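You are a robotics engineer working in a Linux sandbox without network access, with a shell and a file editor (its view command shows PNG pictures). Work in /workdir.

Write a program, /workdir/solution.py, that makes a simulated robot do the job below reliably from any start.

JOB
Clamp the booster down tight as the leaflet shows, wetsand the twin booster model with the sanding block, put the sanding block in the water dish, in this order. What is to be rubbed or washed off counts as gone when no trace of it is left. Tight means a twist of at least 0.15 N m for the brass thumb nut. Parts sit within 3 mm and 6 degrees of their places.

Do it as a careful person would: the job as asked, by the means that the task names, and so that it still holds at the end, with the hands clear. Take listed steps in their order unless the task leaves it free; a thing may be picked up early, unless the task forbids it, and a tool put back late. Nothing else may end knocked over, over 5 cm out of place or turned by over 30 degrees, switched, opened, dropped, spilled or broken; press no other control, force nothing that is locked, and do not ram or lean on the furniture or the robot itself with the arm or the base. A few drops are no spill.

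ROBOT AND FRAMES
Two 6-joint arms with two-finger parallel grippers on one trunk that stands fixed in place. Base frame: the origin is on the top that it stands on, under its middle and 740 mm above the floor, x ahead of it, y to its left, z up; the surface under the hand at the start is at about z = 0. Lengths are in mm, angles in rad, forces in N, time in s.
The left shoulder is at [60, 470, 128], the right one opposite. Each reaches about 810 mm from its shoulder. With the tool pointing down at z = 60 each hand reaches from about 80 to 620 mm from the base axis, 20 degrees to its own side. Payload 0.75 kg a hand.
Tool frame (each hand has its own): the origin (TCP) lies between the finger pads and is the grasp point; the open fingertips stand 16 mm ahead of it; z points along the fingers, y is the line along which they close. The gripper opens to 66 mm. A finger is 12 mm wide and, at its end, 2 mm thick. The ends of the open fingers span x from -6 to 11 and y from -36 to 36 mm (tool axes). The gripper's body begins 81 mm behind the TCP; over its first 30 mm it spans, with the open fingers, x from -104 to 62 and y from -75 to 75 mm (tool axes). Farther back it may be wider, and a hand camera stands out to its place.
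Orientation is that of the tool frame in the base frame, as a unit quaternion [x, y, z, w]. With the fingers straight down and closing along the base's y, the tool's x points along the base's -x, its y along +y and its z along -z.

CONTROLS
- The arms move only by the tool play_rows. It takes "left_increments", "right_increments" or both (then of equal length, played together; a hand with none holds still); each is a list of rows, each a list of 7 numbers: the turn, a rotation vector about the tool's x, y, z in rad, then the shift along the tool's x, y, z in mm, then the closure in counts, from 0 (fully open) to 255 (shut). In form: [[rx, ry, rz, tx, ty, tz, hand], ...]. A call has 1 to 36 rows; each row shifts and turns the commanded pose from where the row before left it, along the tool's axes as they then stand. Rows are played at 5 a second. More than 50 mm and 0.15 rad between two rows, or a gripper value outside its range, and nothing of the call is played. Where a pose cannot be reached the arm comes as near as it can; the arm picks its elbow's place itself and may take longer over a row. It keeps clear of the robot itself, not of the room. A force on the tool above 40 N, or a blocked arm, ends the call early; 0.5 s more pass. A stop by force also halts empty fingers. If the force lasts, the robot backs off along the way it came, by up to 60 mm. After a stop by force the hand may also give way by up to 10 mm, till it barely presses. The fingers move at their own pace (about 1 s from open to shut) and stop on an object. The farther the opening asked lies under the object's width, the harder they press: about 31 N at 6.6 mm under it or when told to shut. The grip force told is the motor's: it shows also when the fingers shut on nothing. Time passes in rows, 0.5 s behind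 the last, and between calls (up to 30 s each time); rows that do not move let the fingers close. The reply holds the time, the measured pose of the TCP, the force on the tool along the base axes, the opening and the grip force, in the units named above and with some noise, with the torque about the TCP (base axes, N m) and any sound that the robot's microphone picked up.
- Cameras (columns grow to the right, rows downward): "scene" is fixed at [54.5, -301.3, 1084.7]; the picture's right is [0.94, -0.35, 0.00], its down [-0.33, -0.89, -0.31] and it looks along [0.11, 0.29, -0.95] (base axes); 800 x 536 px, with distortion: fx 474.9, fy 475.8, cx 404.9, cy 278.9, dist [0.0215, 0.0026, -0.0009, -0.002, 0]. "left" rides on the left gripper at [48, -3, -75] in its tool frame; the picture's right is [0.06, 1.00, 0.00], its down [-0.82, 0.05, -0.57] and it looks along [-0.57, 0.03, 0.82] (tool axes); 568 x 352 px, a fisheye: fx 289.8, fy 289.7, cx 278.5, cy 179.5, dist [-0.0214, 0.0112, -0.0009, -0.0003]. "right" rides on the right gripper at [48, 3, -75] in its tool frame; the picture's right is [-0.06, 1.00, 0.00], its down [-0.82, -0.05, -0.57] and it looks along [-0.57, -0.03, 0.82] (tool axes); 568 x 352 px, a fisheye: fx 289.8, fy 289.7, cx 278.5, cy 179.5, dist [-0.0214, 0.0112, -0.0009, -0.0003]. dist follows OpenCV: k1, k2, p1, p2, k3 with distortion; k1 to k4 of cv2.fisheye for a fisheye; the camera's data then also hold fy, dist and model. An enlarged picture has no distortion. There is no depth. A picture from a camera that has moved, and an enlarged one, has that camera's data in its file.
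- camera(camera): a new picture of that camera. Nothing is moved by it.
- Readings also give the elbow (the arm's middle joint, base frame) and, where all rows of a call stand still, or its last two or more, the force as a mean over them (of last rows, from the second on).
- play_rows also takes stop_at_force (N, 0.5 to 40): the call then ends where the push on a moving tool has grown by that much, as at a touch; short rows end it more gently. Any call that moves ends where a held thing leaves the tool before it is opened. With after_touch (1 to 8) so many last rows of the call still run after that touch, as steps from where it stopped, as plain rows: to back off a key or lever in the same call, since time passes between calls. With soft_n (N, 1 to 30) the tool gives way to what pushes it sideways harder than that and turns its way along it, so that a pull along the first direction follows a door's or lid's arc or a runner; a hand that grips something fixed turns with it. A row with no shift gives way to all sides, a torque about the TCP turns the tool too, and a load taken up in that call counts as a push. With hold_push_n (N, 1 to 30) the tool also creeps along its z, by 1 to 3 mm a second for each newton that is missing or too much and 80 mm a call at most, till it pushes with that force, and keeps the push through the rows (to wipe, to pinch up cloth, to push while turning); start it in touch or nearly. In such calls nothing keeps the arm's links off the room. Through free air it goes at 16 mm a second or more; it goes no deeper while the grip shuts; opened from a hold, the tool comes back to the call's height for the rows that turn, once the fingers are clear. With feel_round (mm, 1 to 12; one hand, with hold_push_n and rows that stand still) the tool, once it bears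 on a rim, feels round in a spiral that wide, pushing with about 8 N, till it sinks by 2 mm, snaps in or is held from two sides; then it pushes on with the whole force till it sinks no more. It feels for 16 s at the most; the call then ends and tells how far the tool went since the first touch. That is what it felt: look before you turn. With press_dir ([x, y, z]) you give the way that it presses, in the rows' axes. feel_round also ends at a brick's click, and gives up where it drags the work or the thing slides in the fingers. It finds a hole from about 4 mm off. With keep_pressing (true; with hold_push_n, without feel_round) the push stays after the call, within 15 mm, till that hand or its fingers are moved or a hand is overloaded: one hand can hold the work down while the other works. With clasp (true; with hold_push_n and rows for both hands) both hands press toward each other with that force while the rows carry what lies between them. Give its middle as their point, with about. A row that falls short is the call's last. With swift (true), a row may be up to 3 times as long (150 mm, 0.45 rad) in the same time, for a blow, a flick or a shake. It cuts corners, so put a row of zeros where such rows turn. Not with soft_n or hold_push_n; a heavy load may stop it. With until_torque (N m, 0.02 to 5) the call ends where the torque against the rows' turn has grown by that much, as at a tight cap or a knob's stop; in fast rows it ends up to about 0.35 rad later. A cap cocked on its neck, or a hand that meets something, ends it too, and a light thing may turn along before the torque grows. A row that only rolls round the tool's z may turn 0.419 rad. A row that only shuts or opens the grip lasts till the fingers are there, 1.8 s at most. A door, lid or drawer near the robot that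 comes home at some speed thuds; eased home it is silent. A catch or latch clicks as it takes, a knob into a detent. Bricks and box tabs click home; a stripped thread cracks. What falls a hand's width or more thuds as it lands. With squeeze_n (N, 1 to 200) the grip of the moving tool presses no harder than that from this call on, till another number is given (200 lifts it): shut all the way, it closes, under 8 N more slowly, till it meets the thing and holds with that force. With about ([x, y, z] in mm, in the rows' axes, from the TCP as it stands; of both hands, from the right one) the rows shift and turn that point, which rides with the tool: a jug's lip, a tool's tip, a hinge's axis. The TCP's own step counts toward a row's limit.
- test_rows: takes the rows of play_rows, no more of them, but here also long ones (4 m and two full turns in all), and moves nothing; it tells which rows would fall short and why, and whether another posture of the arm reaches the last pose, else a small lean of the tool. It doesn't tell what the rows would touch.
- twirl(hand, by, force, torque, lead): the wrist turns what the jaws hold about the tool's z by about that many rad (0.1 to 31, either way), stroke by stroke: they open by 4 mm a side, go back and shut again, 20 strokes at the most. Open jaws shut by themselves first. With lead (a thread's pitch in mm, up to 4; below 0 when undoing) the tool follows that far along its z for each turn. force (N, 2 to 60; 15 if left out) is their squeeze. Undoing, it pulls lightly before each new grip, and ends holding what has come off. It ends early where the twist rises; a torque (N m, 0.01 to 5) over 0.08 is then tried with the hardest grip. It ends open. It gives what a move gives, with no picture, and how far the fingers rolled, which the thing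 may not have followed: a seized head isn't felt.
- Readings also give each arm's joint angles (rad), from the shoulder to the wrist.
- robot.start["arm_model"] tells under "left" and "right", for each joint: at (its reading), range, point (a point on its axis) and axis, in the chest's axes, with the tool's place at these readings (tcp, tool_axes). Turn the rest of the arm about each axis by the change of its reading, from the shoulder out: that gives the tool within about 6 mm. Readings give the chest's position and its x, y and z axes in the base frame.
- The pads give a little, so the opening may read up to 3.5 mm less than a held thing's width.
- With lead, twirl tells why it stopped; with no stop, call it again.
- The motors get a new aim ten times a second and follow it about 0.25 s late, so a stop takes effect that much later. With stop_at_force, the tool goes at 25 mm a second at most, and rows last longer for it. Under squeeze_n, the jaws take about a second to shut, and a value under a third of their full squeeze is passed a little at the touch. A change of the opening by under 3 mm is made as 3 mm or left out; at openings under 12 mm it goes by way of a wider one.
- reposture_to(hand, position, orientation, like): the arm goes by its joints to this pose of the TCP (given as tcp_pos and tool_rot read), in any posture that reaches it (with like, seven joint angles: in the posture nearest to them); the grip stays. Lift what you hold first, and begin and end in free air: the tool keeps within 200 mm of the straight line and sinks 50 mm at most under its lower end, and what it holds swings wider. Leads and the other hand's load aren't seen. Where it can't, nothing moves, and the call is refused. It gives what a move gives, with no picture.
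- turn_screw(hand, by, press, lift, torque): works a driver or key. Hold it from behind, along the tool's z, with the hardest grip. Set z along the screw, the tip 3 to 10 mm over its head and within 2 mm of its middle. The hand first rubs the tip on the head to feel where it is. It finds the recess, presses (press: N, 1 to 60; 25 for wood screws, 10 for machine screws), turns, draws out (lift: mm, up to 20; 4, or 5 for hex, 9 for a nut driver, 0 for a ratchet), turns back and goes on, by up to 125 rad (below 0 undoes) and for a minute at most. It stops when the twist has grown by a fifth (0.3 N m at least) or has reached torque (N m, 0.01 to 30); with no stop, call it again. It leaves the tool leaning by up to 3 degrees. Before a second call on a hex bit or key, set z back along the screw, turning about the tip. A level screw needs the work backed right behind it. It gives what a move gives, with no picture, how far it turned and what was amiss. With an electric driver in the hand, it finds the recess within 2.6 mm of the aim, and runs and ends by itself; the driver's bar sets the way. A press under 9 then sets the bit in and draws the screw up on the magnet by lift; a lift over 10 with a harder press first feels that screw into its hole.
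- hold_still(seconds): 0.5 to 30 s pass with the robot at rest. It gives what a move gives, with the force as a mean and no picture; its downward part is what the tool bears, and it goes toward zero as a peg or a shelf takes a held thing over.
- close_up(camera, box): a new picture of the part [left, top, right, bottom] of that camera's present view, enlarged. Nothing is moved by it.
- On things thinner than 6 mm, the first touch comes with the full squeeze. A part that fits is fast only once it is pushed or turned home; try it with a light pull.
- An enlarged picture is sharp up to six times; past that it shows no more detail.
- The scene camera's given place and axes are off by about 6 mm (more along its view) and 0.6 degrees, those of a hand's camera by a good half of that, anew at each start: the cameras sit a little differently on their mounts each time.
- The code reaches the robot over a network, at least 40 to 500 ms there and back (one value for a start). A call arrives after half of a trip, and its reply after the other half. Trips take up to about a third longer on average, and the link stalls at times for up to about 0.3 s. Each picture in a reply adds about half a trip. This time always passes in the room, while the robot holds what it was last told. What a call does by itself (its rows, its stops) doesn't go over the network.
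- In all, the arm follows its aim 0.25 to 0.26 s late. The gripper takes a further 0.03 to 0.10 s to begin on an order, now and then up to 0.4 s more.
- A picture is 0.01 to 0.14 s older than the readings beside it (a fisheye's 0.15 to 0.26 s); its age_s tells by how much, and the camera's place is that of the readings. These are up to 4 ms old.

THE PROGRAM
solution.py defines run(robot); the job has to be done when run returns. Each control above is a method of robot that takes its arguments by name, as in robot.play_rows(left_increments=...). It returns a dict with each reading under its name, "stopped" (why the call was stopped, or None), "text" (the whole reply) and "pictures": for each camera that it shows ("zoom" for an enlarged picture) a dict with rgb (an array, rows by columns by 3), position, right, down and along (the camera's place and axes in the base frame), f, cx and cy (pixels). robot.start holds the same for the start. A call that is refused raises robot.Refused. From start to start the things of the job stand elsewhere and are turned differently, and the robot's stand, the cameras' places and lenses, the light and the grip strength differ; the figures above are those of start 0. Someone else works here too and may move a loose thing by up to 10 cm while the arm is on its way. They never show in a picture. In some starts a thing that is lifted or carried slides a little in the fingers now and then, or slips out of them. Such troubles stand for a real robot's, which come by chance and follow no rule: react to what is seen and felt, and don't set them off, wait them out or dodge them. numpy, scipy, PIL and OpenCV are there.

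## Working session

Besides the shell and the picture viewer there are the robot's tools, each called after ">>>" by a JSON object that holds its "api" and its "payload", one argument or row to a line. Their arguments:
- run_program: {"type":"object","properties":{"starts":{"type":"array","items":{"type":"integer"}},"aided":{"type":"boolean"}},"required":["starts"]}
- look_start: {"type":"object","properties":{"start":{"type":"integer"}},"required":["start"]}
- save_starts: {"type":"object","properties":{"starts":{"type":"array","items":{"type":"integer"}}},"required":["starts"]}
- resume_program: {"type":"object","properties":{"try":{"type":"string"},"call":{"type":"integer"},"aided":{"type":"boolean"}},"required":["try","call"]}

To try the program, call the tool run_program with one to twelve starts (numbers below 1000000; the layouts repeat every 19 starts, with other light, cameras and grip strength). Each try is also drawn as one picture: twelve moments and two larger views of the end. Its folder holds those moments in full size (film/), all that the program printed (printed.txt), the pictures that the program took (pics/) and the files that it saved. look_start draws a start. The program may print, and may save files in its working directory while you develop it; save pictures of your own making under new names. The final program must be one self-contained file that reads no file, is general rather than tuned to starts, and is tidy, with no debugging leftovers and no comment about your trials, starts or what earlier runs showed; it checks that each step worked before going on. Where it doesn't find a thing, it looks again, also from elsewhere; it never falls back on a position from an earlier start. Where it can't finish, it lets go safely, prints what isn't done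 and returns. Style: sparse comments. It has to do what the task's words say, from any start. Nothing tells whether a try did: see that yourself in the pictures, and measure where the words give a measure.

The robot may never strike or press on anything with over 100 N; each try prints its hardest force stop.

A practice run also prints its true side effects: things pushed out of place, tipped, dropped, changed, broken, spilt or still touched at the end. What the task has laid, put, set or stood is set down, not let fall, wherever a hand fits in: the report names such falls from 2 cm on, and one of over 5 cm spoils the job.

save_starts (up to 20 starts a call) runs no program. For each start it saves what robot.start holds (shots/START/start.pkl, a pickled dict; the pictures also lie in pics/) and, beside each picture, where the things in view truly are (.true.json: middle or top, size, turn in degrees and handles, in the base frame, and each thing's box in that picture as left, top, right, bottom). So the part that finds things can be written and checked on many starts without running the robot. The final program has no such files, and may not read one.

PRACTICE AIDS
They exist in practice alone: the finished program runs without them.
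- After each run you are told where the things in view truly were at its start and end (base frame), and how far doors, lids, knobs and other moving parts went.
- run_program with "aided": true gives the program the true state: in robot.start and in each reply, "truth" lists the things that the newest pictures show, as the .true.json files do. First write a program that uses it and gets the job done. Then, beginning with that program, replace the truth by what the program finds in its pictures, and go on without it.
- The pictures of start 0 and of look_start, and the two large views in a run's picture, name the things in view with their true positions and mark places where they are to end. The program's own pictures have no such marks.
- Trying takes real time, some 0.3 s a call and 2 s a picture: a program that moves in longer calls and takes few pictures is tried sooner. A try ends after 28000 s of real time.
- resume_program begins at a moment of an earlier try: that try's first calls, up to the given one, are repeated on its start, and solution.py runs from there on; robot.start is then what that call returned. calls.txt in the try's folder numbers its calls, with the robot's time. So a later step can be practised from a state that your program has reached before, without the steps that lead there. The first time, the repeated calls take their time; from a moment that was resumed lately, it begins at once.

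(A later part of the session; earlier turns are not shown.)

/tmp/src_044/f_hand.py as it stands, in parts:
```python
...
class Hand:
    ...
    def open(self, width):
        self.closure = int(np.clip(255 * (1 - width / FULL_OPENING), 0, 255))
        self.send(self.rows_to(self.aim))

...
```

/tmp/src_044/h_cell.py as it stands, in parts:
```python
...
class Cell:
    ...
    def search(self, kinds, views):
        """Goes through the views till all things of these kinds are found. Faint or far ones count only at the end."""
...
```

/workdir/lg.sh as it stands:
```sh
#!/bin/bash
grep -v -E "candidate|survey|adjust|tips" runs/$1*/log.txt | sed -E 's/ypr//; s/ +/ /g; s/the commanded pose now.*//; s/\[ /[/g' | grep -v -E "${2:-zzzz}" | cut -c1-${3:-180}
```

```bash
cd /workdir && for s in 307 308 318; do echo == $s; ./lg.sh 044_start$s | grep -E "nut |twist|MISHAP|shut|CHECK" | grep -v "fit nut" | awk '/CHECKPOINT fitting a bar/{n++} n>=2' | sed -E 's/^\[([0-9]+)\] /\1 /' | cut -c1-110 | awk '{ if ($2=="twist") printf " => %s", $3; else printf "\n%s", $0 }' ; done
```

```text
== 307

353 CHECKPOINT fitting a bar t 591.6 cpu 63
353 direct nut right 0 0.9632434564809946
368 shut 25.5 24.0 [-1.4 -1.9 -2.6]
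386 nut 3.0 at [219.9 -134.8 104.5] f [2.6, -2.9, -7.8] twist 0.05 25.5
391 nut 7.7 at [217.6 -129.5 103.5] f [2.4, -5.5, 10.6] twist 0.04 24.8
395 nut 12.5 at [217.4 -129.5 100.1] f [3.2, -4.1, 3.2] twist 0.03 24.8
399 nut 17.3 at [216.2 -130.5 99.6] f [1.2, -6.0, 4.6] twist 0.07 24.8
404 nut 22.1 at [214.3 -129. 99.1] f [1.2, -4.2, 4.7] twist 0.03 25.2
409 nut 26.8 at [212.4 -126.5 99.3] f [1.8, -2.0, 0.0] twist -0.00 24.8
414 nut 31.6 at [211.3 -126.2 99.8] f [0.7, -1.4, -1.0] twist 0.04 24.8 => 0.04
418 nut 34.0 at [211.2 -124.9 100. ] f [2.0, 0.6, 0.1] twist 0.02 24.8 => 0.033
419 nut 35.0 at [212. -125.6 100.2] f [1.6, -1.9, 0.6] twist 0.05 24.8 => 0.035
420 nut 36.0 at [211.3 -126.4 99.9] f [0.9, -2.0, 0.6] twist 0.02 24.8 => 0.028
421 nut 36.4 at [210.9 -126.6 99.8] f [-0.6, -2.6, -1.3] twist 0.07 24.8 => 0.039
425 nut 37.4 at [209.3 -124.3 100.5] f [-1.0, -3.1, 0.3] twist 0.07 25.2 => 0.052
426 nut 38.4 at [210.6 -124.4 100.5] f [1.2, 3.1, -0.4] twist 0.06 25.2 => 0.066
427 nut 39.4 at [211.2 -124.7 100.4] f [1.2, 1.9, 0.3] twist 0.11 25.2 => 0.08
428 nut 40.4 at [211.1 -125.2 100.4] f [1.3, -0.9, 0.5] twist 0.01 24.8 => 0.061
429 nut 41.2 at [210.6 -125.7 100.4] f [-0.5, -3.7, -0.2] twist 0.09 24.8 => 0.07
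433 nut 42.2 at [209.2 -123.7 100.8] f [0.8, 0.5, 0.2] twist 0.02 25.2 => 0.039
434 nut 43.2 at [210.1 -123.9 101. ] f [1.2, -0.8, 0.3] twist 0.01 25.2 => 0.037
435 nut 44.2 at [210.6 -124.5 100.7] f [1.1, 2.1, 0.3] twist 0.06 25.2 => 0.028
436 nut 45.2 at [210.9 -125.1 100.8] f [1.1, -0.4, -0.1] twist 0.13 25.2 => 0.066
437 nut 45.5 at [210.6 -125. 100.7] f [-0.6, -0.9, 0.2] twist 0.12 24.8 => 0.095
438 nut 45.8 at [210.4 -125. 100.7] f [0.5, -0.8, 0.0] twist 0.14 24.8 => 0.121
442 nut 46.0 at [209.1 -124.1 100.9] f [0.0, -1.1, 0.1] twist 0.19 25.2 => 0.138
443 nut 46.3 at [209.1 -124. 101. ] f [1.5, 2.1, 0.5] twist 0.22 25.2 => 0.171
444 nut 46.6 at [209.2 -123.9 100.8] f [0.9, -0.4, 0.2] twist 0.22 25.2 => 0.199
448 CHECKPOINT fitting a nut t 776.2 cpu 67
448 direct nut right 0 0.0
461 shut 25.2 23.9 [-0.3 1.9 -0.1]
468 MISHAP fitting a nut Mishap('the plate is not where it was seen') 
491 direct nut right 0 0.0
503 shut 25.2 24.8 [-0.5 -0.3 0.9]
521 nut 3.2 at [398.6 -111.7 106.9] f [-0.9, -1.3, 6.8] twist 0.01 24.8
526 nut 8.0 at [398.7 -112. 102.1] f [-1.9, -2.0, 7.7] twist -0.01 24.8
531 nut 11.2 at [388.9 -111.9 98.8] f [-6.1, -4.0, 5.7] twist -0.09 21.4
531 MISHAP fitting a nut Mishap('the nut is not between the fingers') 
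554 shut 25.2 24.3 [-0.4 0.7 1.2]
555 nut 14.5 at [399.1 -111.5 108.9] f [-2.6, -4.0, -0.1] twist 0.06 25.2
560 nut 19.3 at [398.7 -111.6 103.5] f [-0.9, -1.8, 1.3] twist 0.07 24.8
564 nut 24.1 at [398.9 -114.5 101.5] f [-2.5, -3.1, 2.6] twist 0.06 24.8
568 nut 28.9 at [399.1 -113.9 100.9] f [-2.1, -2.9, -0.2] twist 0.04 24.8 => 0.035
572 nut 33.7 at [399.1 -114. 100.3] f [0.0, -2.1, -0.3] twist 0.04 24.8 => 0.029
577 nut 34.7 at [398.6 -113.3 99.9] f [1.4, 1.2, 0.2] twist 0.02 24.8 => 0.016
578 nut 35.7 at [399. -113.5 99.9] f [-0.4, -1.5, 0.2] twist 0.04 24.8 => 0.016
579 nut 36.7 at [399.2 -114. 99.7] f [-0.8, -2.1, -0.5] twist 0.08 24.8 => 0.03
580 nut 37.7 at [398.9 -113.8 99.7] f [-0.6, -1.9, 0.3] twist 0.14 24.8 => 0.071
581 nut 38.5 at [398.7 -113.7 99.7] f [2.0, 1.1, 1.2] twist 0.21 24.8 => 0.126
585 nut 38.7 at [399.2 -113.7 100.3] f [-0.6, -1.3, -0.9] twist 0.21 24.8 => 0.158
586 nut 39.0 at [399.2 -113.7 100.3] f [-0.3, -2.4, 0.4] twist 0.25 24.8 => 0.195
587 nut 39.3 at [399.5 -114.4 100.1] f [4.0, 2.1, 4.3] twist 0.31 24.8 => 0.228
590 CHECKPOINT fitting a nut t 1015.3 cpu 75
613 shut 26.2 23.6 [0.1 0.1 0.1]
669 CHECKPOINT zone t 1207.0 cpu 83
727 CHECKPOINT zone t 1384.8 cpu 85
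778 CHECKPOINT zone t 1530.5 cpu 86
836 CHECKPOINT zone t 1704.8 cpu 88
857 CHECKPOINT sanding t 1731.3 cpu 90
857 CHECKPOINT putting the block in the dish t 1731.3 cpu 90== 308

280 CHECKPOINT fitting a bar t 455.3 cpu 54
280 direct nut right 0 0.0
297 shut 24.8 29.0 [-0.3 0.2 -1.2]
315 nut 3.0 at [161.1 -47.3 103.6] f [1.4, -10.8, 6.0] twist 0.04 24.6
319 nut 7.8 at [158.3 -43.3 99.3] f [-0.6, -7.5, 9.5] twist 0.05 24.8
323 MISHAP fitting a nut Mishap('the nut is not between the fingers') 
358 shut 24.6 28.4 [-0.9 0.6 -0.4]
359 nut 10.4 at [144. -33.9 108.4] f [-0.9, 0.7, 4.8] twist 0.09 24.6
364 nut 15.2 at [143.5 -33.5 103.5] f [-0.9, 3.8, -0.3] twist 0.03 24.8
369 nut 20.0 at [143.3 -33.6 102.1] f [-0.3, -1.8, 5.2] twist 0.03 24.8
373 nut 24.8 at [144. -34.1 100.8] f [-0.7, -0.6, -0.1] twist 0.05 24.8
377 nut 29.5 at [143.2 -33.1 100.4] f [-1.2, 4.3, 0.1] twist 0.06 24.8 => 0.047
381 nut 34.0 at [144. -33.5 99.9] f [0.3, -1.5, 1.9] twist 0.06 24.8 => 0.054
382 nut 34.3 at [143.9 -33.7 99.8] f [0.8, -7.5, 4.8] twist 0.07 24.8 => 0.055
386 nut 35.3 at [143.7 -33.2 100.2] f [0.1, 1.2, -0.2] twist 0.02 25.2 => 0.051
387 nut 36.3 at [143.7 -33.2 100. ] f [-0.2, -1.9, 2.4] twist 0.06 25.2 => 0.051
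388 nut 37.3 at [143.8 -33.1 100. ] f [0.8, -1.9, 2.6] twist 0.05 25.0 => 0.045
389 nut 38.3 at [143.9 -33.2 99.9] f [0.0, 0.7, -0.4] twist 0.04 25.0 => 0.051
390 nut 39.1 at [143.8 -33.2 99.8] f [-1.0, -0.9, 1.2] twist 0.01 25.0 => 0.034
394 nut 40.1 at [143. -33.3 100. ] f [0.3, -4.0, 4.7] twist 0.02 25.2 => 0.024
395 nut 41.1 at [143.1 -32.9 99.8] f [-1.5, 5.6, -0.2] twist 0.08 25.2 => 0.037
396 nut 42.1 at [143.4 -32.9 99.6] f [-0.2, 0.6, 2.3] twist 0.02 25.2 => 0.043
397 nut 43.1 at [143.8 -33.2 99.7] f [0.0, 1.4, -0.7] twist 0.01 25.2 => 0.04
398 nut 43.9 at [143.6 -33.2 99.6] f [-0.6, -1.3, 0.2] twist 0.01 25.2 => 0.016
403 nut 44.9 at [136.1 -32.6 99.2] f [-2.6, 6.5, -0.3] twist 0.09 24.8 => 0.037
404 nut 45.9 at [137.8 -31. 99.3] f [-2.7, 6.1, 0.0] twist 0.05 24.6 => 0.049
405 nut 46.9 at [140.7 -30.6 99.2] f [-1.7, 3.3, 1.7] twist 0.02 24.6 => 0.054
406 nut 47.9 at [142.5 -32.5 99. ] f [0.3, -1.4, 0.7] twist 0.03 24.6 => 0.033
407 nut 48.7 at [140.6 -33. 99. ] f [-2.5, 4.6, -0.4] twist 0.07 24.6 => 0.041
412 nut 49.7 at [138.4 -32.7 99.7] f [-2.0, 2.8, 0.4] twist 0.09 24.6 => 0.064
413 nut 50.7 at [138.5 -32.6 99.7] f [-1.0, 1.5, -0.5] twist 0.02 24.6 => 0.062
414 nut 51.7 at [138.7 -32.6 99.7] f [-1.7, -0.4, -0.1] twist 0.10 24.6 => 0.072
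415 nut 52.7 at [138.8 -32.7 99.6] f [0.5, -0.4, 0.0] twist 0.11 24.6 => 0.077
416 nut 53.5 at [140.9 -33.2 99.6] f [-0.8, -2.3, 0.6] twist 0.15 24.1 => 0.119
420 nut 53.7 at [136.4 -33.3 100.6] f [-2.3, 1.1, 0.1] twist 0.29 24.8 => 0.172
421 nut 54.1 at [132.7 -34.2 100.7] f [-3.2, -1.9, 1.2] twist 0.19 24.1 => 0.201
424 CHECKPOINT fitting a nut t 729.0 cpu 61
424 via nut right 0 [100. 60. 0.] [0. 0. 0.]
439 shut 25.2 28.7 [-0.7 -0.3 0.5]
452 direct nut left 0 4.93754421903189
468 shut 25.2 28.8 [-0.1 -0.1 0.9]
486 nut 4.3 at [307.7 50.1 107.4] f [4.1, -2.1, 6.6] twist 0.08 25.2
491 nut 9.1 at [306.3 53. 100.3] f [3.3, 1.0, -0.2] twist 0.05 24.6
495 nut 13.9 at [308.8 54.2 98.6] f [3.1, -1.9, 0.5] twist 0.03 23.1
500 nut 18.7 at [310.9 56.6 98.5] f [2.9, 3.0, 0.7] twist -0.00 14.7
505 nut 23.5 at [305.6 53.9 98.6] f [3.7, 0.7, -0.2] twist 0.02 22.9
510 nut 28.3 at [303.8 54.3 99.1] f [0.6, 4.4, -1.5] twist -0.01 21.8 => 0.025
513 MISHAP fitting a nut Mishap('the nut is not between the fingers') 
541 shut 24.8 28.6 [0.3 -0.9 -0.3]
542 nut 30.7 at [294.6 57.2 105.2] f [1.9, -2.0, 6.7] twist 0.06 24.8 => 0.031
547 nut 34.0 at [295.3 57.8 101.5] f [-0.4, 0.7, 3.4] twist 0.02 24.8 => 0.023
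548 nut 35.0 at [295.6 57.6 101.2] f [-1.8, 2.3, 1.0] twist 0.03 24.8 => 0.034
549 nut 35.5 at [295.5 57.3 101.1] f [2.0, -2.0, 3.2] twist 0.01 24.8 => 0.015
553 nut 36.5 at [294.7 57.5 100.5] f [-1.1, 2.6, 0.7] twist 0.08 25.0 => 0.041
554 nut 37.5 at [294.8 57.7 100.2] f [-1.2, 2.9, 0.6] twist 0.06 25.0 => 0.053
555 nut 38.5 at [295. 57.8 100. ] f [-0.5, 2.4, 2.3] twist 0.01 25.0 => 0.052
556 nut 39.5 at [295.2 57.9 99.8] f [0.1, 0.5, 0.9] twist 0.03 25.0 => 0.034
557 nut 40.3 at [295.3 57.8 99.7] f [-0.7, 2.3, 0.4] twist 0.01 25.0 => 0.016
561 nut 41.3 at [295.7 58.2 99.2] f [1.1, -0.8, 1.4] twist 0.06 25.2 => 0.033
562 nut 42.3 at [295.4 57.6 99.3] f [-0.9, 0.8, -0.2] twist 0.02 25.2 => 0.03
563 nut 43.3 at [294.8 57.4 99.1] f [-0.5, 0.8, 0.3] twist 0.03 25.2 => 0.037
564 nut 44.3 at [294.4 57.7 98.9] f [-2.2, 2.9, 0.0] twist 0.03 25.2 => 0.027
565 nut 45.1 at [294.3 58. 98.6] f [-0.2, 1.4, 1.4] twist 0.04 25.2 => 0.033
569 nut 46.0 at [294.6 58.2 98.4] f [0.2, 1.3, 0.6] twist 0.06 25.2 => 0.042
570 nut 47.0 at [294.5 58.3 98.3] f [0.1, 0.7, 1.9] twist 0.15 25.2 => 0.08
571 nut 47.3 at [294.6 58.3 98.2] f [-0.4, 0.2, 2.2] twist 0.10 25.2 => 0.089
572 nut 47.6 at [294.6 58.2 98.2] f [-0.5, 0.3, 2.4] twist 0.17 25.2 => 0.125
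573 nut 47.9 at [294.6 58. 98.1] f [-0.8, 0.5, 0.1] twist 0.13 25.2 => 0.12
574 nut 48.2 at [294.5 57.9 98.1] f [-3.1, 2.2, 0.0] twist 0.20 24.6 => 0.155
575 nut 48.5 at [294.4 57.8 98.1] f [0.1, 0.2, 1.2] twist 0.23 24.6 => 0.176
576 nut 48.8 at [294.7 57.9 98. ] f [-0.6, 0.8, 1.1] twist 0.29 24.6 => 0.229
579 CHECKPOINT fitting a nut t 1012.0 cpu 69
602 shut 26.0 28.6 [-0.5 -1. 0.4]
661 CHECKPOINT zone t 1227.5 cpu 78
736 CHECKPOINT zone t 1478.4 cpu 80
786 CHECKPOINT zone t 1632.5 cpu 82
842 CHECKPOINT zone t 1817.5 cpu 84
880 shut 25.8 29.3 [-0.8 0.3 0.8]
923 CHECKPOINT zone t 1983.1 cpu 91
947 CHECKPOINT sanding t 2016.6 cpu 94
947 CHECKPOINT putting the block in the dish t 2016.6 cpu 94== 318

334 CHECKPOINT fitting a bar t 540.0 cpu 55
334 direct nut right 0 0.0
353 shut 24.8 25.2 [-0.7 0.1 -1.6]
370 nut 3.2 at [183.3 -105.4 103.3] f [-4.5, -7.9, 10.2] twist -0.01 24.6
374 nut 8.0 at [181.3 -98.2 99.5] f [-2.5, 4.2, 4.8] twist 0.01 23.0
379 nut 12.8 at [181.5 -100.6 97.1] f [-3.2, -1.2, 0.5] twist -0.01 24.2
384 nut 17.6 at [182.7 -100.9 97.5] f [-2.4, 0.0, -0.8] twist 0.06 22.2
389 nut 22.4 at [183.1 -101.9 98.6] f [-3.0, 0.7, 0.3] twist 0.07 23.4
394 nut 27.1 at [183.8 -102.3 99.8] f [-1.1, 2.4, 1.1] twist 0.03 23.5 => 0.042
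398 nut 31.9 at [183.4 -102.3 100.4] f [-1.8, 3.3, 0.3] twist 0.01 23.5 => 0.038
402 nut 34.0 at [181. -106.7 101. ] f [-4.8, -6.7, 2.9] twist 0.12 22.6 => 0.071
402 MISHAP fitting a nut Mishap('the nut is not between the fingers') 
430 shut 25.0 25.1 [0.2 -0.5 -1. ]
431 nut 34.3 at [180.3 -100.3 101.5] f [-0.9, -1.0, 2.5] twist 0.01 25.0 => 0.05
432 nut 34.6 at [179.7 -100.5 101.5] f [-0.3, 2.4, 5.3] twist 0.06 25.0 => 0.06
433 nut 34.9 at [179.2 -100.5 101.5] f [2.0, 1.2, 2.0] twist 0.05 25.0 => 0.031
434 nut 35.9 at [178.5 -99.4 101.4] f [0.9, 2.4, 4.1] twist 0.03 24.8 => 0.046
435 nut 36.9 at [179.5 -98.2 101.2] f [0.5, 3.5, 0.8] twist 0.04 24.8 => 0.039
440 nut 37.9 at [179.5 -99.4 100.7] f [0.0, 1.3, 1.6] twist 0.09 25.0 => 0.052
441 nut 38.8 at [180.3 -98.7 100.3] f [-0.3, -1.1, 1.9] twist 0.12 25.0 => 0.081
442 nut 39.8 at [180.9 -99.1 100.3] f [1.7, 3.0, 1.7] twist 0.18 25.0 => 0.129
443 nut 40.1 at [181. -99.3 100.2] f [1.3, 1.6, 1.1] twist 0.27 25.0 => 0.18
444 nut 40.4 at [181. -99.5 100.1] f [0.3, -0.4, 0.4] twist 0.27 25.0 => 0.232
447 CHECKPOINT fitting a nut t 741.0 cpu 60
447 direct nut right 0 0.008310153356120509
459 shut 25.0 24.6 [-0.3 -0.2 -1.4]
478 nut 4.8 at [348.3 -13.5 102.7] f [1.5, -0.9, 11.8] twist 0.03 25.3
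483 nut 6.5 at [341.9 -15.5 100. ] f [-4.1, -7.8, 3.2] twist 0.11 25.0
488 nut 11.3 at [339.7 -8.1 101.4] f [-0.4, 1.4, 2.7] twist 0.00 24.6
493 nut 16.0 at [339.7 -8.2 102.6] f [-5.8, -6.1, 0.3] twist 0.03 24.6
497 nut 20.8 at [339.9 -8. 102.3] f [-2.1, -3.6, 0.4] twist 0.01 24.6
501 nut 25.6 at [340.2 -8. 103. ] f [-6.7, -8.6, -0.3] twist 0.03 24.6
505 nut 30.4 at [340.7 -8.3 100.9] f [4.4, 8.8, 4.0] twist 0.02 24.6 => 0.038
510 nut 34.0 at [338.3 -10.1 102.6] f [-5.8, -7.9, -0.5] twist 0.02 24.6 => 0.034
511 nut 35.0 at [339.8 -8. 102.4] f [0.0, 2.2, 1.0] twist -0.00 24.6 => 0.022
515 nut 36.0 at [345.6 -14.2 102.9] f [-2.5, -4.8, 4.1] twist 0.13 24.2 => 0.06
516 nut 36.3 at [345.1 -15.3 102.7] f [-2.0, -3.5, 4.5] twist 0.08 24.0 => 0.071
517 nut 36.6 at [343.7 -16.2 102.5] f [-1.9, -2.0, 8.5] twist 0.12 24.2 => 0.112
518 nut 36.9 at [341.9 -16. 102.4] f [-8.8, -13.9, 0.7] twist 0.10 24.0 => 0.1
519 nut 37.2 at [339.9 -15.6 102.8] f [-15.0, -21.9, -0.1] twist 0.11 24.0 => 0.112
520 nut 37.5 at [338.4 -14.6 102.8] f [-6.9, -11.4, 2.2] twist 0.09 24.0 => 0.101
521 nut 37.8 at [337.3 -13.2 102.7] f [-7.2, -10.6, 2.7] twist 0.08 24.0 => 0.096
522 nut 38.1 at [336.7 -11.9 102.7] f [-13.4, -18.5, 0.0] twist 0.09 24.0 => 0.089
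523 nut 39.1 at [336.3 -6.5 102.6] f [-4.9, -3.2, 0.4] twist 0.22 23.7 => 0.142
524 nut 39.4 at [337.2 -3.7 102.4] f [1.9, 8.6, 0.9] twist 0.06 21.0 => 0.127
524 MISHAP fitting a nut Mishap('the nut is not between the fingers') 
557 shut 25.4 25.6 [1.1 -0.5 -1. ]
558 nut 39.6 at [343.5 -12.5 103.5] f [-0.3, -0.3, 2.3] twist 0.20 24.6 => 0.155
559 nut 39.9 at [343.9 -12.5 103.2] f [2.7, 4.6, 7.2] twist 0.29 24.6 => 0.174
560 nut 40.2 at [344. -12.6 103.1] f [1.5, 1.6, 4.9] twist 0.33 24.6 => 0.261
563 CHECKPOINT fitting a nut t 929.7 cpu 66
585 shut 25.9 25.0 [-0.3 -0.5 -0.2]
642 CHECKPOINT zone t 1128.5 cpu 72
702 CHECKPOINT zone t 1310.9 cpu 74
754 CHECKPOINT zone t 1461.2 cpu 76
816 CHECKPOINT zone t 1647.8 cpu 78
837 CHECKPOINT sanding t 1673.4 cpu 81
837 CHECKPOINT putting the block in the dish t 1673.4 cpu 81
```

```bash
cd /workdir && grep -c "not between the fingers" runs/043_*/log.txt runs/041_*/log.txt; diff /tmp/src_043/j_job.py src/j_job.py; ./lg.sh 044_start308 | awk '/^\[280\]/,/^\[359\]/' | cut -c1-230
```

```text
runs/043_start109/log.txt:0
runs/043_start114/log.txt:0
runs/043_start115/log.txt:0
runs/043_start117/log.txt:1
runs/043_start118/log.txt:0
runs/043_start119/log.txt:1
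runs/043_start123/log.txt:2
runs/043_start130/log.txt:0
runs/043_start131/log.txt:0
runs/043_start132/log.txt:0
runs/043_start202/log.txt:0
runs/043_start222/log.txt:0
runs/041_start120/log.txt:0
runs/041_start21/log.txt:0
11c11,18
< TIGHT = 0.22
---
> TIGHT = 0.195
> TWIST_PER_RAD = 0.1
> 
> 
> def present_twist(nut):
>     """The nut's last three twists, each carried on to its present turn, as a mean."""
>     turned, twists = np.array([(0, 0)] * 3 + nut.twists)[-3:].T
>     return np.mean(twists + TWIST_PER_RAD * np.minimum(nut.turned - turned, 0.6))
19,20c26
<         reach = 130 if hand.load.kind == "booster" else 75
<         around = apply(plate.T @ shift(*seat[:2, 3]), list(itertools.product((-reach, reach), (-60, 60), (PLATE_TOP,))))
---
>         around = apply(plate.T @ shift(*seat[:2, 3]), list(itertools.product((-75, 75), (-60, 60), (PLATE_TOP,))))
29,33d34
<     def plate_in_sight(self, hand, T):
<         """How much of the plate the hand's camera would see past its load from T."""
<         hand.lens_at(T).blockers.append((hand.load.shape, T @ hand.hold, 1.0))
<         return len(edge_points(hand.lens, SHAPES["plate"], self.world.plate.T)[0])
< 
37,41d37
<             top = self.over(hand, seat, STUD_TIP + 20)
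<             beside = [hand.lifted(top @ shift(x, y), 5) for x in (0, 40) for y in (-100, -70, 70, 100)]
<             beside = [T for T in beside if hand.joints(T) is not None and self.world.clearance(T, hand.gap, [hand.load]) > 10]
<             self.travel(hand, max(beside + [top], key=lambda T: self.plate_in_sight(hand, T)))
<             self.sight(hand, seat)
57,60c53,57
<         """Presses the load down, feeling for the way in if it stays high. Having felt, it may end a little higher."""
<         home, down = self.world.plate.T @ seat, -self.world.plate.T[:3, 2]
<         for number, options in enumerate(({}, {}, {"feel_round": 4}, {}, {"feel_round": 4})):
<             hand.press(5, 0 if options else self.height_over(hand, home), down, **options)
---
>         """Presses the load down and, unless it is the brittle booster, feels for the way in if it stays high."""
>         home, down, kind = self.world.plate.T @ seat, -self.world.plate.T[:3, 2], hand.load.kind
>         force, feeling = (3, {}) if kind == "booster" else (5, {"feel_round": 4})
>         for number, options in enumerate(({}, {}, feeling, {}, feeling)):
>             hand.press(force, 0 if options else self.height_over(hand, home), down, **options)
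62c59
<             if self.height_over(hand, home) < SEATED[hand.load.kind][number > 1]:
---
>             if self.height_over(hand, home) < SEATED[kind][number > 1]:
64c61
<         raise Mishap(f"the {hand.load.kind} does not go down to its seat")
---
>         raise Mishap(f"the {kind} does not go down to its seat")
124c121
<         idle, twist, last = [0.04], 0.0, nut.turned + 64
---
>         idle, last = [0.04], nut.turned + 64
126c123,124
<             step = 0.35 if twist > 0.08 else 1.4 if nut.turned > 27 else 2 * ROLL
---
>             snug = max((twist for _, twist in nut.twists[-3:]), default=0) > 0.085
>             step = 0.3 if snug else np.clip(34 - nut.turned, 1, 2 * ROLL)
128,130c126,129
<             twist = hand.twist(3 if twist > 0.08 else 1) - np.median(idle)
<             if stopped or twist > TIGHT:
<                 if nut.turned > 24:
---
>             if nut.turned > 27:
>                 nut.twists.append((nut.turned, hand.twist() - np.median(idle)))
>                 dbg('twist', round(present_twist(nut), 3))  #dbg
>                 if stopped or present_twist(nut) > TIGHT:
131a131
>             elif stopped or hand.twist() > TIGHT + 0.08:
133,134c133,134
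<                     twist = 0.0
<             elif nut.turned < 27:
---
>                     pass
>             else:
[280] fit bar 0.92/0.58 seat [-0.4 -0.4 -0.3 0.4 0.4 0.3]
[280] CHECKPOINT fitting a bar t 455.3 cpu 54
[280] direct nut right 0 0.0
[289] fit nut 0.74/0.81 [429.1 -74.7 11. ] [4.2 -0. 0.7] moved [-2.7 -3.8 3.5]
[291] fit nut 0.76/0.80 [428.8 -74.4 11. ] [6.8 0. 1. ] moved [-0.3 -0.1 1.5]
[294] settle 1 [-0.8 0.5 -0.2 -0.2 0.2 0. ]
[295] r {'stop_at_force': 12} at [428.6 -73. 32.2] f [1.2, 0.2, 2.6] gap 42.0 
[297] shut 24.8 29.0 [-0.3 0.2 -1.2]
[300] fit nut 0.78/0.58 hold [-0.2 0.2 -1.9 -0.1 -1.3 0.1]
[304] fit nut 0.68/0.58 hold [0. 0.2 -2. -0.2 -0.4 0.1]
[304] fit plate 0.89/0.18 [250.7 -14. 6.9] [23. -0. -0.] moved [1.1 0.8 -3.7]
[306] fit nut 0.66/0.58 hold [-0.1 0.2 -1.9 -0.2 -0.9 0.1]
[306] fit plate 0.82/0.18 [250.5 -14.2 7. ] [23. 0. -0.1] moved [-0.2 -0.2 0. ]
[311] settle 4 [0.2 0.4 -0.1 0.3 0.1 -0.2]
[312] r {'hold_push_n': 5} at [162.1 -49.1 106.1] f [-1.2, -1.1, 7.1] gap 24.8 
[312] pressed [-0.9 2. 9.6 0.5 -0.1 -0.1]
[313] r {'hold_push_n': 5} at [162.1 -49.1 106.1] f [-0.5, -1.9, 5.9] gap 24.8 
[313] pressed [-0.9 2. 9.6 0.5 -0.1 -0.1]
[314] r {'hold_push_n': 5, 'feel_round': 4} at [162. -48.9 104.2] f [-0.5, -17.7, 11.3] gap 24.6 the right tool went since the first touch: [-0.3, 0.4, -1.6]
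[314] pressed [-0.9 1.7 7.7 -0.8 -0.3 -1.1]
[315] r {'until_torque': 0.3, 'hold_push_n': 2} at [161.1 -47.3 103.6] f [1.4, -10.8, 6.0] gap 24.6 
[315] nut 3.0 at [161.1 -47.3 103.6] f [1.4, -10.8, 6.0] twist 0.04 24.6
[319] r {'until_torque': 0.3, 'hold_push_n': 2} at [158.3 -43.3 99.3] f [-0.6, -7.5, 9.5] gap 24.8 
[319] nut 7.8 at [158.3 -43.3 99.3] f [-0.6, -7.5, 9.5] twist 0.05 24.8
[323] MISHAP fitting a nut Mishap('the nut is not between the fingers') 
[334] fit plate 0.53/0.31 [249. 12.7 7.2] [24.6 -0.4 -0.1] moved [-1.5 26.9 0.2]
[338] fit plate 0.75/0.25 [241.4 11.6 7. ] [24.8 -0.2 0.1] moved [-7.6 -1.1 -0.1]
[342] fit plate 0.66/0.27 [230.3 6.3 7.8] [24.3 -0.2 0.1] moved [-11.2 -5.3 0.8]
[350] fit nut 0.70/0.80 [144.7 -34.3 88.8] [22.1 0.4 -0.1] moved [1.1 -1.3 7.9]
[352] fit nut 0.70/0.80 [144.8 -34.4 88.4] [21.9 0.1 -0. ] moved [0.1 -0.1 -0.4]
[355] settle 1 [-0.3 -0.4 0.1 -0.1 -0. -0.2]
[356] l {'stop_at_force': 12} at [144.6 -33.3 111. ] f [0.7, -0.4, 2.3] gap 42.2 
[358] shut 24.6 28.4 [-0.9 0.6 -0.4]
[359] nut 10.4 at [144. -33.9 108.4] f [-0.9, 0.7, 4.8] twist 0.09 24.6
```

```bash
cd /workdir && grep -h "commanded pose now" runs/044_*/log.txt | cut -c1-420 | head -8; grep -h "commanded pose now" runs/044_*/log.txt | wc -l; sed -n 312,323p runs/044_start308/calls.txt | cut -c1-300; grep -E "^\[31[2-9]\]" runs/044_start308/log.txt | cut -c1-400
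```

```text
[472] r {'stop_at_force': 12} at [430.8 -35.7  38.8] f [-5.2, -6.2, -1.8] gap 42.2 stopped in row 5 (right hand): the force on the tool changed by as much as was asked; the commanded pose now lies on the row's line, as far along as the tool got
1
312 513.1 s play_rows
313 515.5 s play_rows
314 532.4 s play_rows
315 534.8 s play_rows
316 535.8 s play_rows
317 539.1 s play_rows
318 540.5 s play_rows
319 543.8 s play_rows
320 544.8 s play_rows
321 548.0 s play_rows
322 549.0 s play_rows
323 550.7 s play_rows
[312] r {'hold_push_n': 5} at [162.1 -49.1 106.1] f [-1.2, -1.1, 7.1] gap 24.8 
[312] pressed [-0.9  2.   9.6  0.5 -0.1 -0.1]
[313] r {'hold_push_n': 5} at [162.1 -49.1 106.1] f [-0.5, -1.9, 5.9] gap 24.8 
[313] pressed [-0.9  2.   9.6  0.5 -0.1 -0.1]
[314] r {'hold_push_n': 5, 'feel_round': 4} at [162.  -48.9 104.2] f [-0.5, -17.7, 11.3] gap 24.6 the right tool went since the first touch: [-0.3, 0.4, -1.6]
[314] pressed [-0.9  1.7  7.7 -0.8 -0.3 -1.1]
[315] r {'until_torque': 0.3, 'hold_push_n': 2} at [161.1 -47.3 103.6] f [1.4, -10.8, 6.0] gap 24.6 
[315] nut 3.0 at [161.1 -47.3 103.6] f [1.4, -10.8, 6.0] twist 0.04 24.6
[319] r {'until_torque': 0.3, 'hold_push_n': 2} at [158.3 -43.3  99.3] f [-0.6, -7.5, 9.5] gap 24.8 
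[319] nut 7.8 at [158.3 -43.3  99.3] f [-0.6, -7.5, 9.5] twist 0.05 24.8
```

```bash
cd /workdir && cat > t46.py <<'E'
import re,glob,sys
import numpy as np
for f in sorted(glob.glob(f'runs/{sys.argv[1]}*/log.txt')):
    L=open(f).read().split('\n')
    inn=False;row=''
    for l in L:
        if re.search(r'(direct|via) nut',l): inn=True
        if 'photo' in l or 'direct block' in l: inn=False
        if not inn: continue
        m=re.search(r"\] ([lr]) (\{.*?\}) at \[(.*?)\] f \[(.*?)\]",l)
        if m and 'hold_push' in m[2] and 'until' not in m[2]:
            F=np.array(eval(m[4])); row+=' %s%s%.0f'%(m[1],'FEEL' if 'feel' in m[2] else 'p',np.hypot(*F[:2]))
        m=re.search(r"pressed \[(.*?)\]",l)
        if m: row+='(%s)'%','.join(m[1].split()[:3])
        m=re.search(r"\] nut (\S+) at \[(.*?)\] f \[(.*?)\] twist (\S+) (\S+)",l)
        if m:
            F=np.array(eval(m[3])); P=np.array(m[2].split(),float)
            if '|' not in row: P0=P; row+=' |'; last=-9
            if float(m[1])-last>2.5: row+=' %.0f:%.0fN/%.0fmm'%(float(m[1]),np.hypot(*F[:2]),np.hypot(*(P-P0)[:2])); last=float(m[1])
            end=m[1]
        if 'MISHAP' in l or 'CHECKPOINT' in l:
            if row: print(f[5:17],row,'END',end if '|' in row else '',l.split('Mishap')[-1][:40] if 'MISHAP' in l else '')
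            row=''
E
python t46.py 044; python t46.py 043
```

```text
044_start305  lp1 rp1(-0.5,0.4,7.2) | 3:1N/0mm 8:1N/2mm 12:4N/5mm 17:0N/5mm 22:1N/4mm 27:1N/4mm 32:1N/4mm 35:1N/4mm 38:3N/4mm END 39.9 
044_start305  rp0(0.6,-0.1,5.4) | 3:1N/0mm 8:3N/4mm 13:4N/6mm 18:4N/6mm 22:2N/6mm 27:2N/5mm 32:1N/5mm 35:2N/5mm 38:2N/5mm END 39.8 
044_start306  lp1 rp2(0.9,-0.6,6.1) | 4:0N/0mm 9:2N/0mm 14:2N/0mm 19:1N/1mm 24:1N/1mm 28:1N/2mm 33:1N/2mm 36:2N/2mm 39:1N/2mm END 40.1 
044_start306  rp2 lp0(0.6,-0.1,16.7) lp1(0.7,0.7,9.4) | 2:2N/0mm 7:0N/1mm 11:1N/5mm END 11.4 ('the nut is not between the fingers') 
044_start306  | 15:2N/0mm 20:3N/0mm 24:1N/2mm 29:2N/2mm 34:3N/4mm 37:4N/3mm END 38.4 
044_start307  rp1(-0.,0.,10.5) rp1(0.1,0.,10.5) rFEEL12(-0.4,0.3,8.1) | 3:4N/0mm 8:6N/6mm 12:5N/6mm 17:6N/6mm 22:4N/8mm 27:3N/11mm 32:2N/12mm 35:2N/12mm 38:3N/14mm 41:4N/13mm 44:2N/14mm END 46.6 
044_start307  rp0 rp3(-1.,-0.5,9.7) rp3(-0.9,-0.5,9.7) rFEEL1(0.,-2.8,7.8) | 3:2N/0mm 8:3N/0mm 11:7N/10mm END 11.2 ('the nut is not between the fingers') 
044_start307  | 14:5N/0mm 19:2N/0mm 24:4N/3mm 29:4N/2mm 34:2N/2mm 37:2N/3mm 39:5N/3mm END 39.3 
044_start308  rp2(-0.9,2.,9.6) rp2(-0.9,2.,9.6) rFEEL18(-0.9,1.7,7.7) | 3:11N/0mm 8:8N/5mm END 7.8 ('the nut is not between the fingers') 
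044_start308  | 10:1N/0mm 15:4N/1mm 20:2N/1mm 25:1N/0mm 30:4N/1mm 34:2N/0mm 37:2N/1mm 40:4N/1mm 43:1N/1mm 46:7N/7mm 49:5N/4mm 52:2N/5mm END 54.1 
044_start308  rp5 lp1(1.8,0.6,10.6) lp1(1.8,0.6,10.6) lFEEL7(-0.5,7.1,9.9) | 4:5N/0mm 9:3N/3mm 14:4N/4mm 19:4N/7mm 24:4N/4mm 28:4N/6mm END 28.3 ('the nut is not between the fingers') 
044_start308  | 31:3N/0mm 34:1N/1mm 38:3N/1mm 40:2N/1mm 43:1N/0mm 46:1N/1mm 49:1N/1mm END 48.8 
044_start311  rp3(-0.7,0.3,8.8) | 2:5N/0mm 6:1N/3mm 11:7N/9mm 16:2N/7mm 21:4N/6mm 26:2N/7mm 30:2N/7mm 34:3N/6mm 37:2N/8mm 40:1N/6mm END 40.0 
044_start311  rp1(0.,0.,6.9) | 4:2N/0mm 9:3N/1mm 14:3N/0mm 19:0N/1mm 24:4N/3mm 28:3N/4mm 33:1N/5mm 36:5N/6mm 39:3N/3mm END 39.0 
044_start312  rp2(-0.2,-0.4,6.4) | 3:4N/0mm 8:1N/1mm 13:2N/3mm 18:1N/1mm 22:0N/2mm 27:4N/3mm 32:1N/2mm 35:1N/2mm 38:2N/2mm END 39.7 
044_start312  rp1(0.3,-0.4,4.7) | 3:5N/0mm 8:2N/3mm 13:4N/3mm 18:2N/3mm 23:2N/3mm 27:10N/3mm 32:1N/2mm 35:9N/5mm 38:6N/8mm END 40.1 
044_start314  rp1(-2.5,1.9,6.) | 3:3N/0mm 8:1N/1mm 13:3N/3mm 18:4N/5mm 22:2N/3mm 27:1N/3mm 32:3N/3mm 35:4N/4mm 38:1N/3mm 40:3N/4mm END 40.2 
044_start314  rp1(1.2,-0.6,10.) rp3(1.2,-0.6,10.) rFEEL2(2.2,-3.8,8.9) | 4:5N/0mm 8:5N/16mm END 4.3 ('the nut is not between the fingers') 
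044_start314  | 8:1N/0mm 12:0N/3mm 17:2N/3mm 22:5N/3mm 27:3N/8mm END 26.9 ('the nut is not between the fingers') 
044_start314  | 30:6N/0mm 34:2N/4mm 37:1N/2mm END 38.5 
044_start315  rp1(1.,-0.1,11.) rp1(0.6,-1.,6.) | 5:2N/0mm 10:1N/1mm 14:2N/1mm 19:4N/1mm 24:2N/1mm 29:0N/2mm 33:1N/2mm 36:1N/2mm 39:0N/2mm END 39.8 
044_start315  rp0(0.1,0.2,6.6) | 4:4N/0mm 9:4N/2mm 14:4N/3mm 19:7N/3mm 24:0N/3mm 28:5N/2mm 33:5N/3mm 36:4N/5mm 39:4N/6mm END 39.9 ('the nut is not between the fingers') 
044_start315  | 40:2N/0mm END 40.2 
044_start316  rp4(-0.2,-0.3,6.8) | 3:3N/0mm 8:0N/2mm 12:4N/2mm 17:2N/4mm 22:5N/4mm 27:2N/4mm 32:2N/3mm 35:0N/3mm 38:1N/3mm END 39.9 
044_start316  rp1(-0.8,-0.5,7.3) | 2:0N/0mm 7:1N/1mm 12:1N/3mm 17:0N/3mm 22:2N/3mm 26:2N/3mm 31:3N/4mm 34:2N/5mm 37:3N/4mm END 39.5 
044_start317  rp1(-0.,0.1,6.) | 5:3N/0mm 9:2N/2mm 14:1N/2mm 19:2N/2mm 24:5N/2mm 28:6N/2mm 33:2N/2mm 36:5N/4mm 39:5N/8mm END 39.9 ('the nut is not between the fingers') 
044_start317  | 41:4N/0mm END 40.9 ('the nut is not between the fingers') 
044_start317  | 42:13N/0mm END 42.5 
044_start318  rp2(-1.,0.7,9.7) rp2(-1.,0.7,9.7) rFEEL18(-1.5,0.8,7.6) | 3:9N/0mm 8:5N/7mm 13:3N/5mm 18:2N/5mm 22:3N/4mm 27:3N/3mm 32:4N/3mm END 34.0 ('the nut is not between the fingers') 
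044_start318  | 34:1N/0mm 37:4N/2mm 40:3N/1mm END 40.4 
044_start318  rp1(-0.9,0.1,7.8) | 5:2N/0mm 11:1N/10mm 16:8N/10mm 21:4N/10mm 26:11N/10mm 30:10N/9mm 34:10N/11mm 37:3N/5mm 39:9N/15mm END 39.4 ('the nut is not between the fingers') 
044_start318  | 40:0N/0mm END 40.2 
044_start319  rp3(0.5,-0.2,6.5) | 5:1N/0mm 9:4N/3mm 14:1N/3mm 19:3N/3mm 24:2N/3mm 28:0N/2mm 33:3N/2mm 36:4N/3mm 39:1N/2mm END 40.0 
044_start319  rp3(-0.8,0.8,8.8) | 1:4N/0mm 6:5N/2mm 11:3N/2mm 16:3N/1mm 20:1N/3mm 25:3N/3mm 30:6N/3mm 34:10N/4mm 37:3N/4mm END 39.3 
043_start114  rp2(-0.1,-0.1,14.6) rp3(-0.1,-0.,9.6) rFEEL2(-0.3,-0.4,7.4) | 3:4N/0mm 8:1N/3mm 12:1N/2mm 17:0N/2mm 22:1N/2mm 27:1N/1mm 32:2N/1mm 34:3N/1mm 38:1N/1mm 40:0N/2mm END 40.5 
043_start114  rp0(0.3,-0.5,6.9) | 3:4N/0mm 8:1N/2mm 13:2N/6mm 18:3N/5mm 22:2N/5mm 27:2N/5mm 30:2N/4mm 33:1N/5mm 36:2N/4mm 40:2N/5mm END 39.8 
043_start117  rp2(-0.,0.3,17.8) rp2(-0.1,-0.2,10.6) rFEEL2(-0.1,0.8,9.) | 3:2N/0mm 8:0N/2mm 12:0N/1mm 17:2N/1mm 22:2N/1mm 27:1N/1mm 32:3N/1mm 34:4N/2mm 38:3N/3mm 41:0N/8mm END 41.2 ('the nut is not between the fingers') 
043_start119  rp1(0.4,-0.7,6.5) | 4:2N/0mm 9:2N/1mm 14:1N/2mm 19:1N/2mm 24:2N/3mm 28:1N/3mm 31:0N/3mm 35:4N/3mm 38:4N/2mm 40:2N/3mm END 40.8 
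043_start119  rp6(-0.1,0.1,6.6) | 4:1N/0mm 9:9N/1mm 14:10N/0mm 19:13N/6mm 24:10N/5mm 28:2N/5mm 31:12N/7mm 34:7N/4mm 37:3N/6mm END 39.6 ('the nut is not between the fingers') 
043_start119  | 41:0N/0mm END 40.8 
043_start123  rp1(0.8,-0.5,5.1) | 3:2N/0mm 7:2N/3mm 12:2N/2mm 17:2N/3mm 22:6N/3mm 27:3N/3mm 31:4N/2mm 34:5N/5mm 38:4N/6mm 40:2N/3mm END 41.3 ('the nut is not between the fingers') 
043_start123  | 43:9N/0mm END 42.7 ('the nut is not between the fingers') 
043_start123  | 43:3N/0mm END 43.3 
043_start123  rp4(-0.3,-0.2,6.5) | 2:4N/0mm 7:3N/3mm 12:2N/3mm 17:0N/4mm 21:2N/3mm 26:1N/4mm 31:3N/3mm 34:4N/4mm 37:4N/4mm END 39.6 
043_start130  rp2(0.6,-0.1,5.9) | 3:1N/0mm 8:4N/3mm 12:4N/5mm 17:4N/3mm 22:1N/3mm 27:2N/3mm 32:1N/2mm 34:6N/3mm 38:2N/3mm 40:3N/4mm END 41.6 
043_start130  rp2(0.1,1.1,6.1) | 2:3N/0mm 7:2N/0mm 12:0N/2mm 17:3N/1mm 22:1N/2mm 26:5N/2mm 31:3N/2mm 34:1N/2mm 37:1N/2mm 40:3N/6mm END 40.6 
043_start131  rp1(-0.5,-0.8,6.1) | 5:3N/0mm 9:4N/4mm 14:0N/5mm 19:2N/5mm 24:4N/5mm 29:4N/5mm 31:1N/4mm 35:1N/3mm 38:0N/5mm 40:4N/4mm END 40.5 
043_start131  rp2 lp6(-1.2,-1.2,15.7) lp1(-1.1,-0.7,8.2) | 3:3N/0mm 8:3N/2mm 13:2N/3mm 18:1N/4mm 22:4N/5mm 27:4N/3mm 30:4N/4mm 34:3N/4mm 36:2N/3mm 39:4N/4mm END 39.3 
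043_start132  rp2(0.6,-1.1,6.3) | 4:2N/0mm 9:5N/1mm 14:0N/2mm 19:2N/1mm 24:1N/1mm 28:2N/2mm 31:4N/2mm 35:5N/2mm 38:3N/2mm 40:5N/1mm END 40.8 
043_start132  rp1 lp0(-0.8,0.,8.2) | 3:5N/0mm 8:5N/0mm 13:3N/1mm 18:1N/1mm 23:10N/5mm 27:0N/3mm 30:5N/3mm 34:6N/3mm 36:4N/2mm 39:2N/3mm END 39.4 
043_start202  rp1(-0.3,2.1,14.7) rp1(-0.3,2.2,14.7) rFEEL1(0.2,-0.5,6.7) | 3:1N/0mm 8:1N/1mm 12:2N/1mm 17:1N/2mm 22:2N/3mm 27:1N/2mm 32:2N/3mm 34:2N/3mm 38:1N/3mm END 40.2 
043_start202  rp2(-0.9,-0.3,6.) | 2:1N/0mm 7:1N/0mm 12:2N/2mm 17:2N/2mm 22:1N/3mm 26:2N/3mm 31:1N/3mm 34:1N/4mm 37:2N/4mm END 39.8 
```

```bash
cd /workdir && ./lg.sh 044_start317 "twist 0|settle|rose|opened|resync" 200 | awk '/^\[3[6-9][0-9]\]|^\[4[0-3][0-9]\]/ || /^\[(4[7-9]|5[0-9]|6[0-7])[0-9]\]/' | grep -v "\] twist" | head -120
```

```text
[360] fit bar 0.88/0.51 hold [1.4 0.1 0.6 0.2 0.4 0.2]
[360] fit plate 0.67/0.20 [306.7 0.9 10.8] [91. -0.1 -0.3] moved [4.6 1. 1.2]
[362] fit bar 0.86/0.51 hold [1.4 0.1 0.5 0.2 0.5 0.2]
[362] fit plate 0.72/0.19 [306.6 0.8 9.3] [90.9 -0.1 -0.1] moved [-0.1 -0. -1.5]
[368] l {'hold_push_n': 5} at [309.4 95.8 90.1] f [-1.2, 1.6, 4.5] gap 13.1 
[368] pressed [0.3 0.1 1. -0.4 -0.2 -0.1]
[373] fit bar 0.94/0.54 seat [-0.3 -0.4 1.5 1.7 0.2 -0.4]
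[373] CHECKPOINT fitting a bar t 783.4 cpu 72
[373] direct nut right 0 0.0
[381] fit nut 0.79/0.80 [439.6 -110.6 9.3] [0.7 0.8 1.1] moved [3.2 -3.3 2. ]
[383] fit nut 0.78/0.80 [439.8 -110.7 8.5] [1.7 0.9 1.2] moved [0.1 0.1 -0.6]
[386] r {'stop_at_force': 12} at [440. -110.2 31.4] f [1.9, 0.8, 1.8] gap 42.1 
[388] shut 0.0 22.7 [0. 1.7 1.9]
[390] MISHAP fitting a nut Mishap('the nut is not in the fingers') 
[412] direct nut right 0 0.0
[418] fit nut 0.80/0.80 [449.2 -107. 9. ] [1.3 0.6 1.2] moved [3. -3.4 1.7]
[420] fit nut 0.80/0.80 [449.6 -106.9 8.3] [0.6 0.9 1.2] moved [0.4 0.2 -0.5]
[425] r {'stop_at_force': 12} at [449.7 -106.7 30.9] f [1.4, -0.2, 1.8] gap 42.1 
[427] shut 24.6 32.8 [-0.3 0.7 -0.3]
[430] fit nut 0.66/0.64 hold [-0. -1.7 0.1 -2.2 -0.8 0. ]
[434] fit nut 0.59/0.64 hold [-0.1 -1.8 0.3 -1.9 -1. -0.1]
[434] fit plate 0.75/0.19 [306.9 3.8 10.3] [91.2 0.6 0.1] moved [0.3 3. 1. ]
[436] fit nut 0.57/0.64 hold [-0.2 -1.8 0.4 -1.8 -1.2 -0. ]
[436] fit plate 0.70/0.21 [307.2 4. 10.6] [91.2 0.5 0.1] moved [0.3 0.1 0.2]
[439] r {'hold_push_n': 5} at [309.1 -92.6 109.1] f [-0.7, -1.2, 6.0] gap 24.6 
[439] pressed [-0. 0.1 6. 0.2 -0.3 -0.1]
[480] r {'until_torque': 0.3} at [316.4 -103.8 103.3] f [0.9, 0.9, 1.1] gap 0.0 stopped in row 3 (right hand): the held thing left the tool; the commanded pose is now the measured one
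[480] MISHAP fitting a nut Mishap('the nut is not between the fingers') 
[495] fit plate 0.63/0.35 [307.6 2.5 8. ] [91.2 0.2 -0.2] moved [0.4 -1.5 -2.5]
[503] fit nut 0.70/0.80 [311.3 -88.8 83.6] [93. 0.3 1.3] moved [2. 3.4 1.8]
[505] fit nut 0.68/0.79 [311.6 -88.5 82.8] [92.3 0.3 1.3] moved [0.3 0.3 -0.8]
[509] r {'stop_at_force': 12} at [311.3 -87.7 106.2] f [0.5, 0.5, 2.1] gap 42.1 
[511] shut 23.0 33.2 [1.9 -2.2 -1. ]
[512] r {'until_torque': 0.3} at [320.6 -98.4 101.8] f [2.0, 2.9, 1.6] gap 0.0 stopped in row 4 (right hand): the held thing left the tool; the commanded pose is now the measured one
[512] MISHAP fitting a nut Mishap('the nut is not between the fingers') 
[526] fit plate 0.62/0.37 [307.9 5.1 8.3] [91.4 0.3 -0.3] moved [0.3 2.6 0.3]
[590] fit nut 0.67/0.81 [312.5 -86.3 83.6] [95.2 -0. 1.5] moved [2.6 3.2 1.5]
[592] fit nut 0.65/0.79 [312.5 -86. 82.8] [96. -0.2 1.4] moved [0. 0.4 -0.8]
[597] r {'stop_at_force': 12} at [312.5 -85.1 107.4] f [0.8, 0.4, 2.9] gap 42.6 
[599] shut 24.6 32.7 [-0.6 -1.7 -1.4]
[605] CHECKPOINT fitting a nut t 1281.7 cpu 133
[605] via nut right 0 [220. -60. 8.] [0. 0. 0.]
[610] fit nut 0.68/0.81 [394.2 -368. 11.7] [1.2 -0.4 -0.1] moved [-9.3 -2.3 4.4]
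[612] fit nut 0.71/0.80 [393.9 -368.6 10.8] [2.3 -0.9 -0.1] moved [-1. -0.4 1.3]
[615] r {'stop_at_force': 12} at [394.5 -367.9 33.3] f [0.5, 0.4, 2.2] gap 42.6 
[617] shut 24.4 32.7 [-0.3 1.2 0.2]
[620] fit nut 0.65/0.63 hold [0.3 -2. -0.4 -2. -0.3 0. ]
[622] r {} at [366.6 -224. 112.4] f [1.6, 1.5, -0.1] gap 0.0 stopped in row 7 (right hand): the held thing left the tool; the commanded pose is now the measured one
[622] MISHAP fitting a nut Mishap('the right arm was stopped on its way') 
[645] meeting nut right 0 -10 [2. 0. 21.4] 3.2 [320 -120 185] -20 [[0.8, -0.2, 2.1, 0.8, 0.5, -2.6], [1.0, 0.7, 0.9, 0.8, 1.1, -1.1], [0.6, -0.5, 2.2, 0.7, 0.8, -2.5], [0.8, 0.5, 1.0, 0.8, 1.2, -1.2]]
[651] fit nut 0.44/0.81 [387.9 -274.9 10.6] [-29.6 -6.2 0.7] moved [15.2 -10.8 -11.3]
[651] via nut right 0 [220. -60. 8.] [0. 0. 0.]
[656] fit nut 0.45/0.84 [388.9 -274.8 22.8] [-34.9 -75.1 4.4] moved [2. -1.1 14. ]
[656] meeting nut right 0 -10 [-2. 0. 21.4] 3.2 [320 -120 185] 0 [[0.6, -0.1, 2.0, 1.0, 0.9, 0.1], [1.0, 0.5, 1.2, 0.6, 0.7, -0.8], [0.4, -0.2, 2.0, 0.9, 1.2, 0.1], [0.9, 0.3, 1.4, 0.6, 0.8, -0.9]]
[661] fit nut 0.49/0.81 [388.6 -275.4 10.5] [-32.4 -5.3 5.7] moved [-0.3 -0.5 -12.3]
[661] via nut right 0 [220. -60. 8.] [0. 0. 0.]
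[666] fit nut 0.45/0.84 [388.8 -274.6 23. ] [-38.2 -74.7 7.6] moved [1.5 0.2 14.5]
[666] meeting nut right 0 -10 [-2. 0. 21.4] 3.2 [320 -120 185] 0 [[0.6, -0.1, 2.0, 1.0, 0.9, 0.1], [1.0, 0.5, 1.2, 0.6, 0.7, -0.8], [0.4, -0.2, 2.0, 0.9, 1.2, 0.1], [0.9, 0.3, 1.4, 0.6, 0.8, -0.9]]
[671] fit nut 0.49/0.81 [388.5 -275.6 10.1] [-33.4 -6. 5.4] moved [-0.2 -0.9 -12.9]
[671] via nut right 0 [220. -60. 8.] [0. 0. 0.]
[676] fit nut 0.44/0.83 [389.1 -274.8 21.8] [-36.8 -73.4 3.4] moved [2. 0. 13.8]
[676] MISHAP fitting a nut Mishap('no hand can bring the nut to its place') 
```

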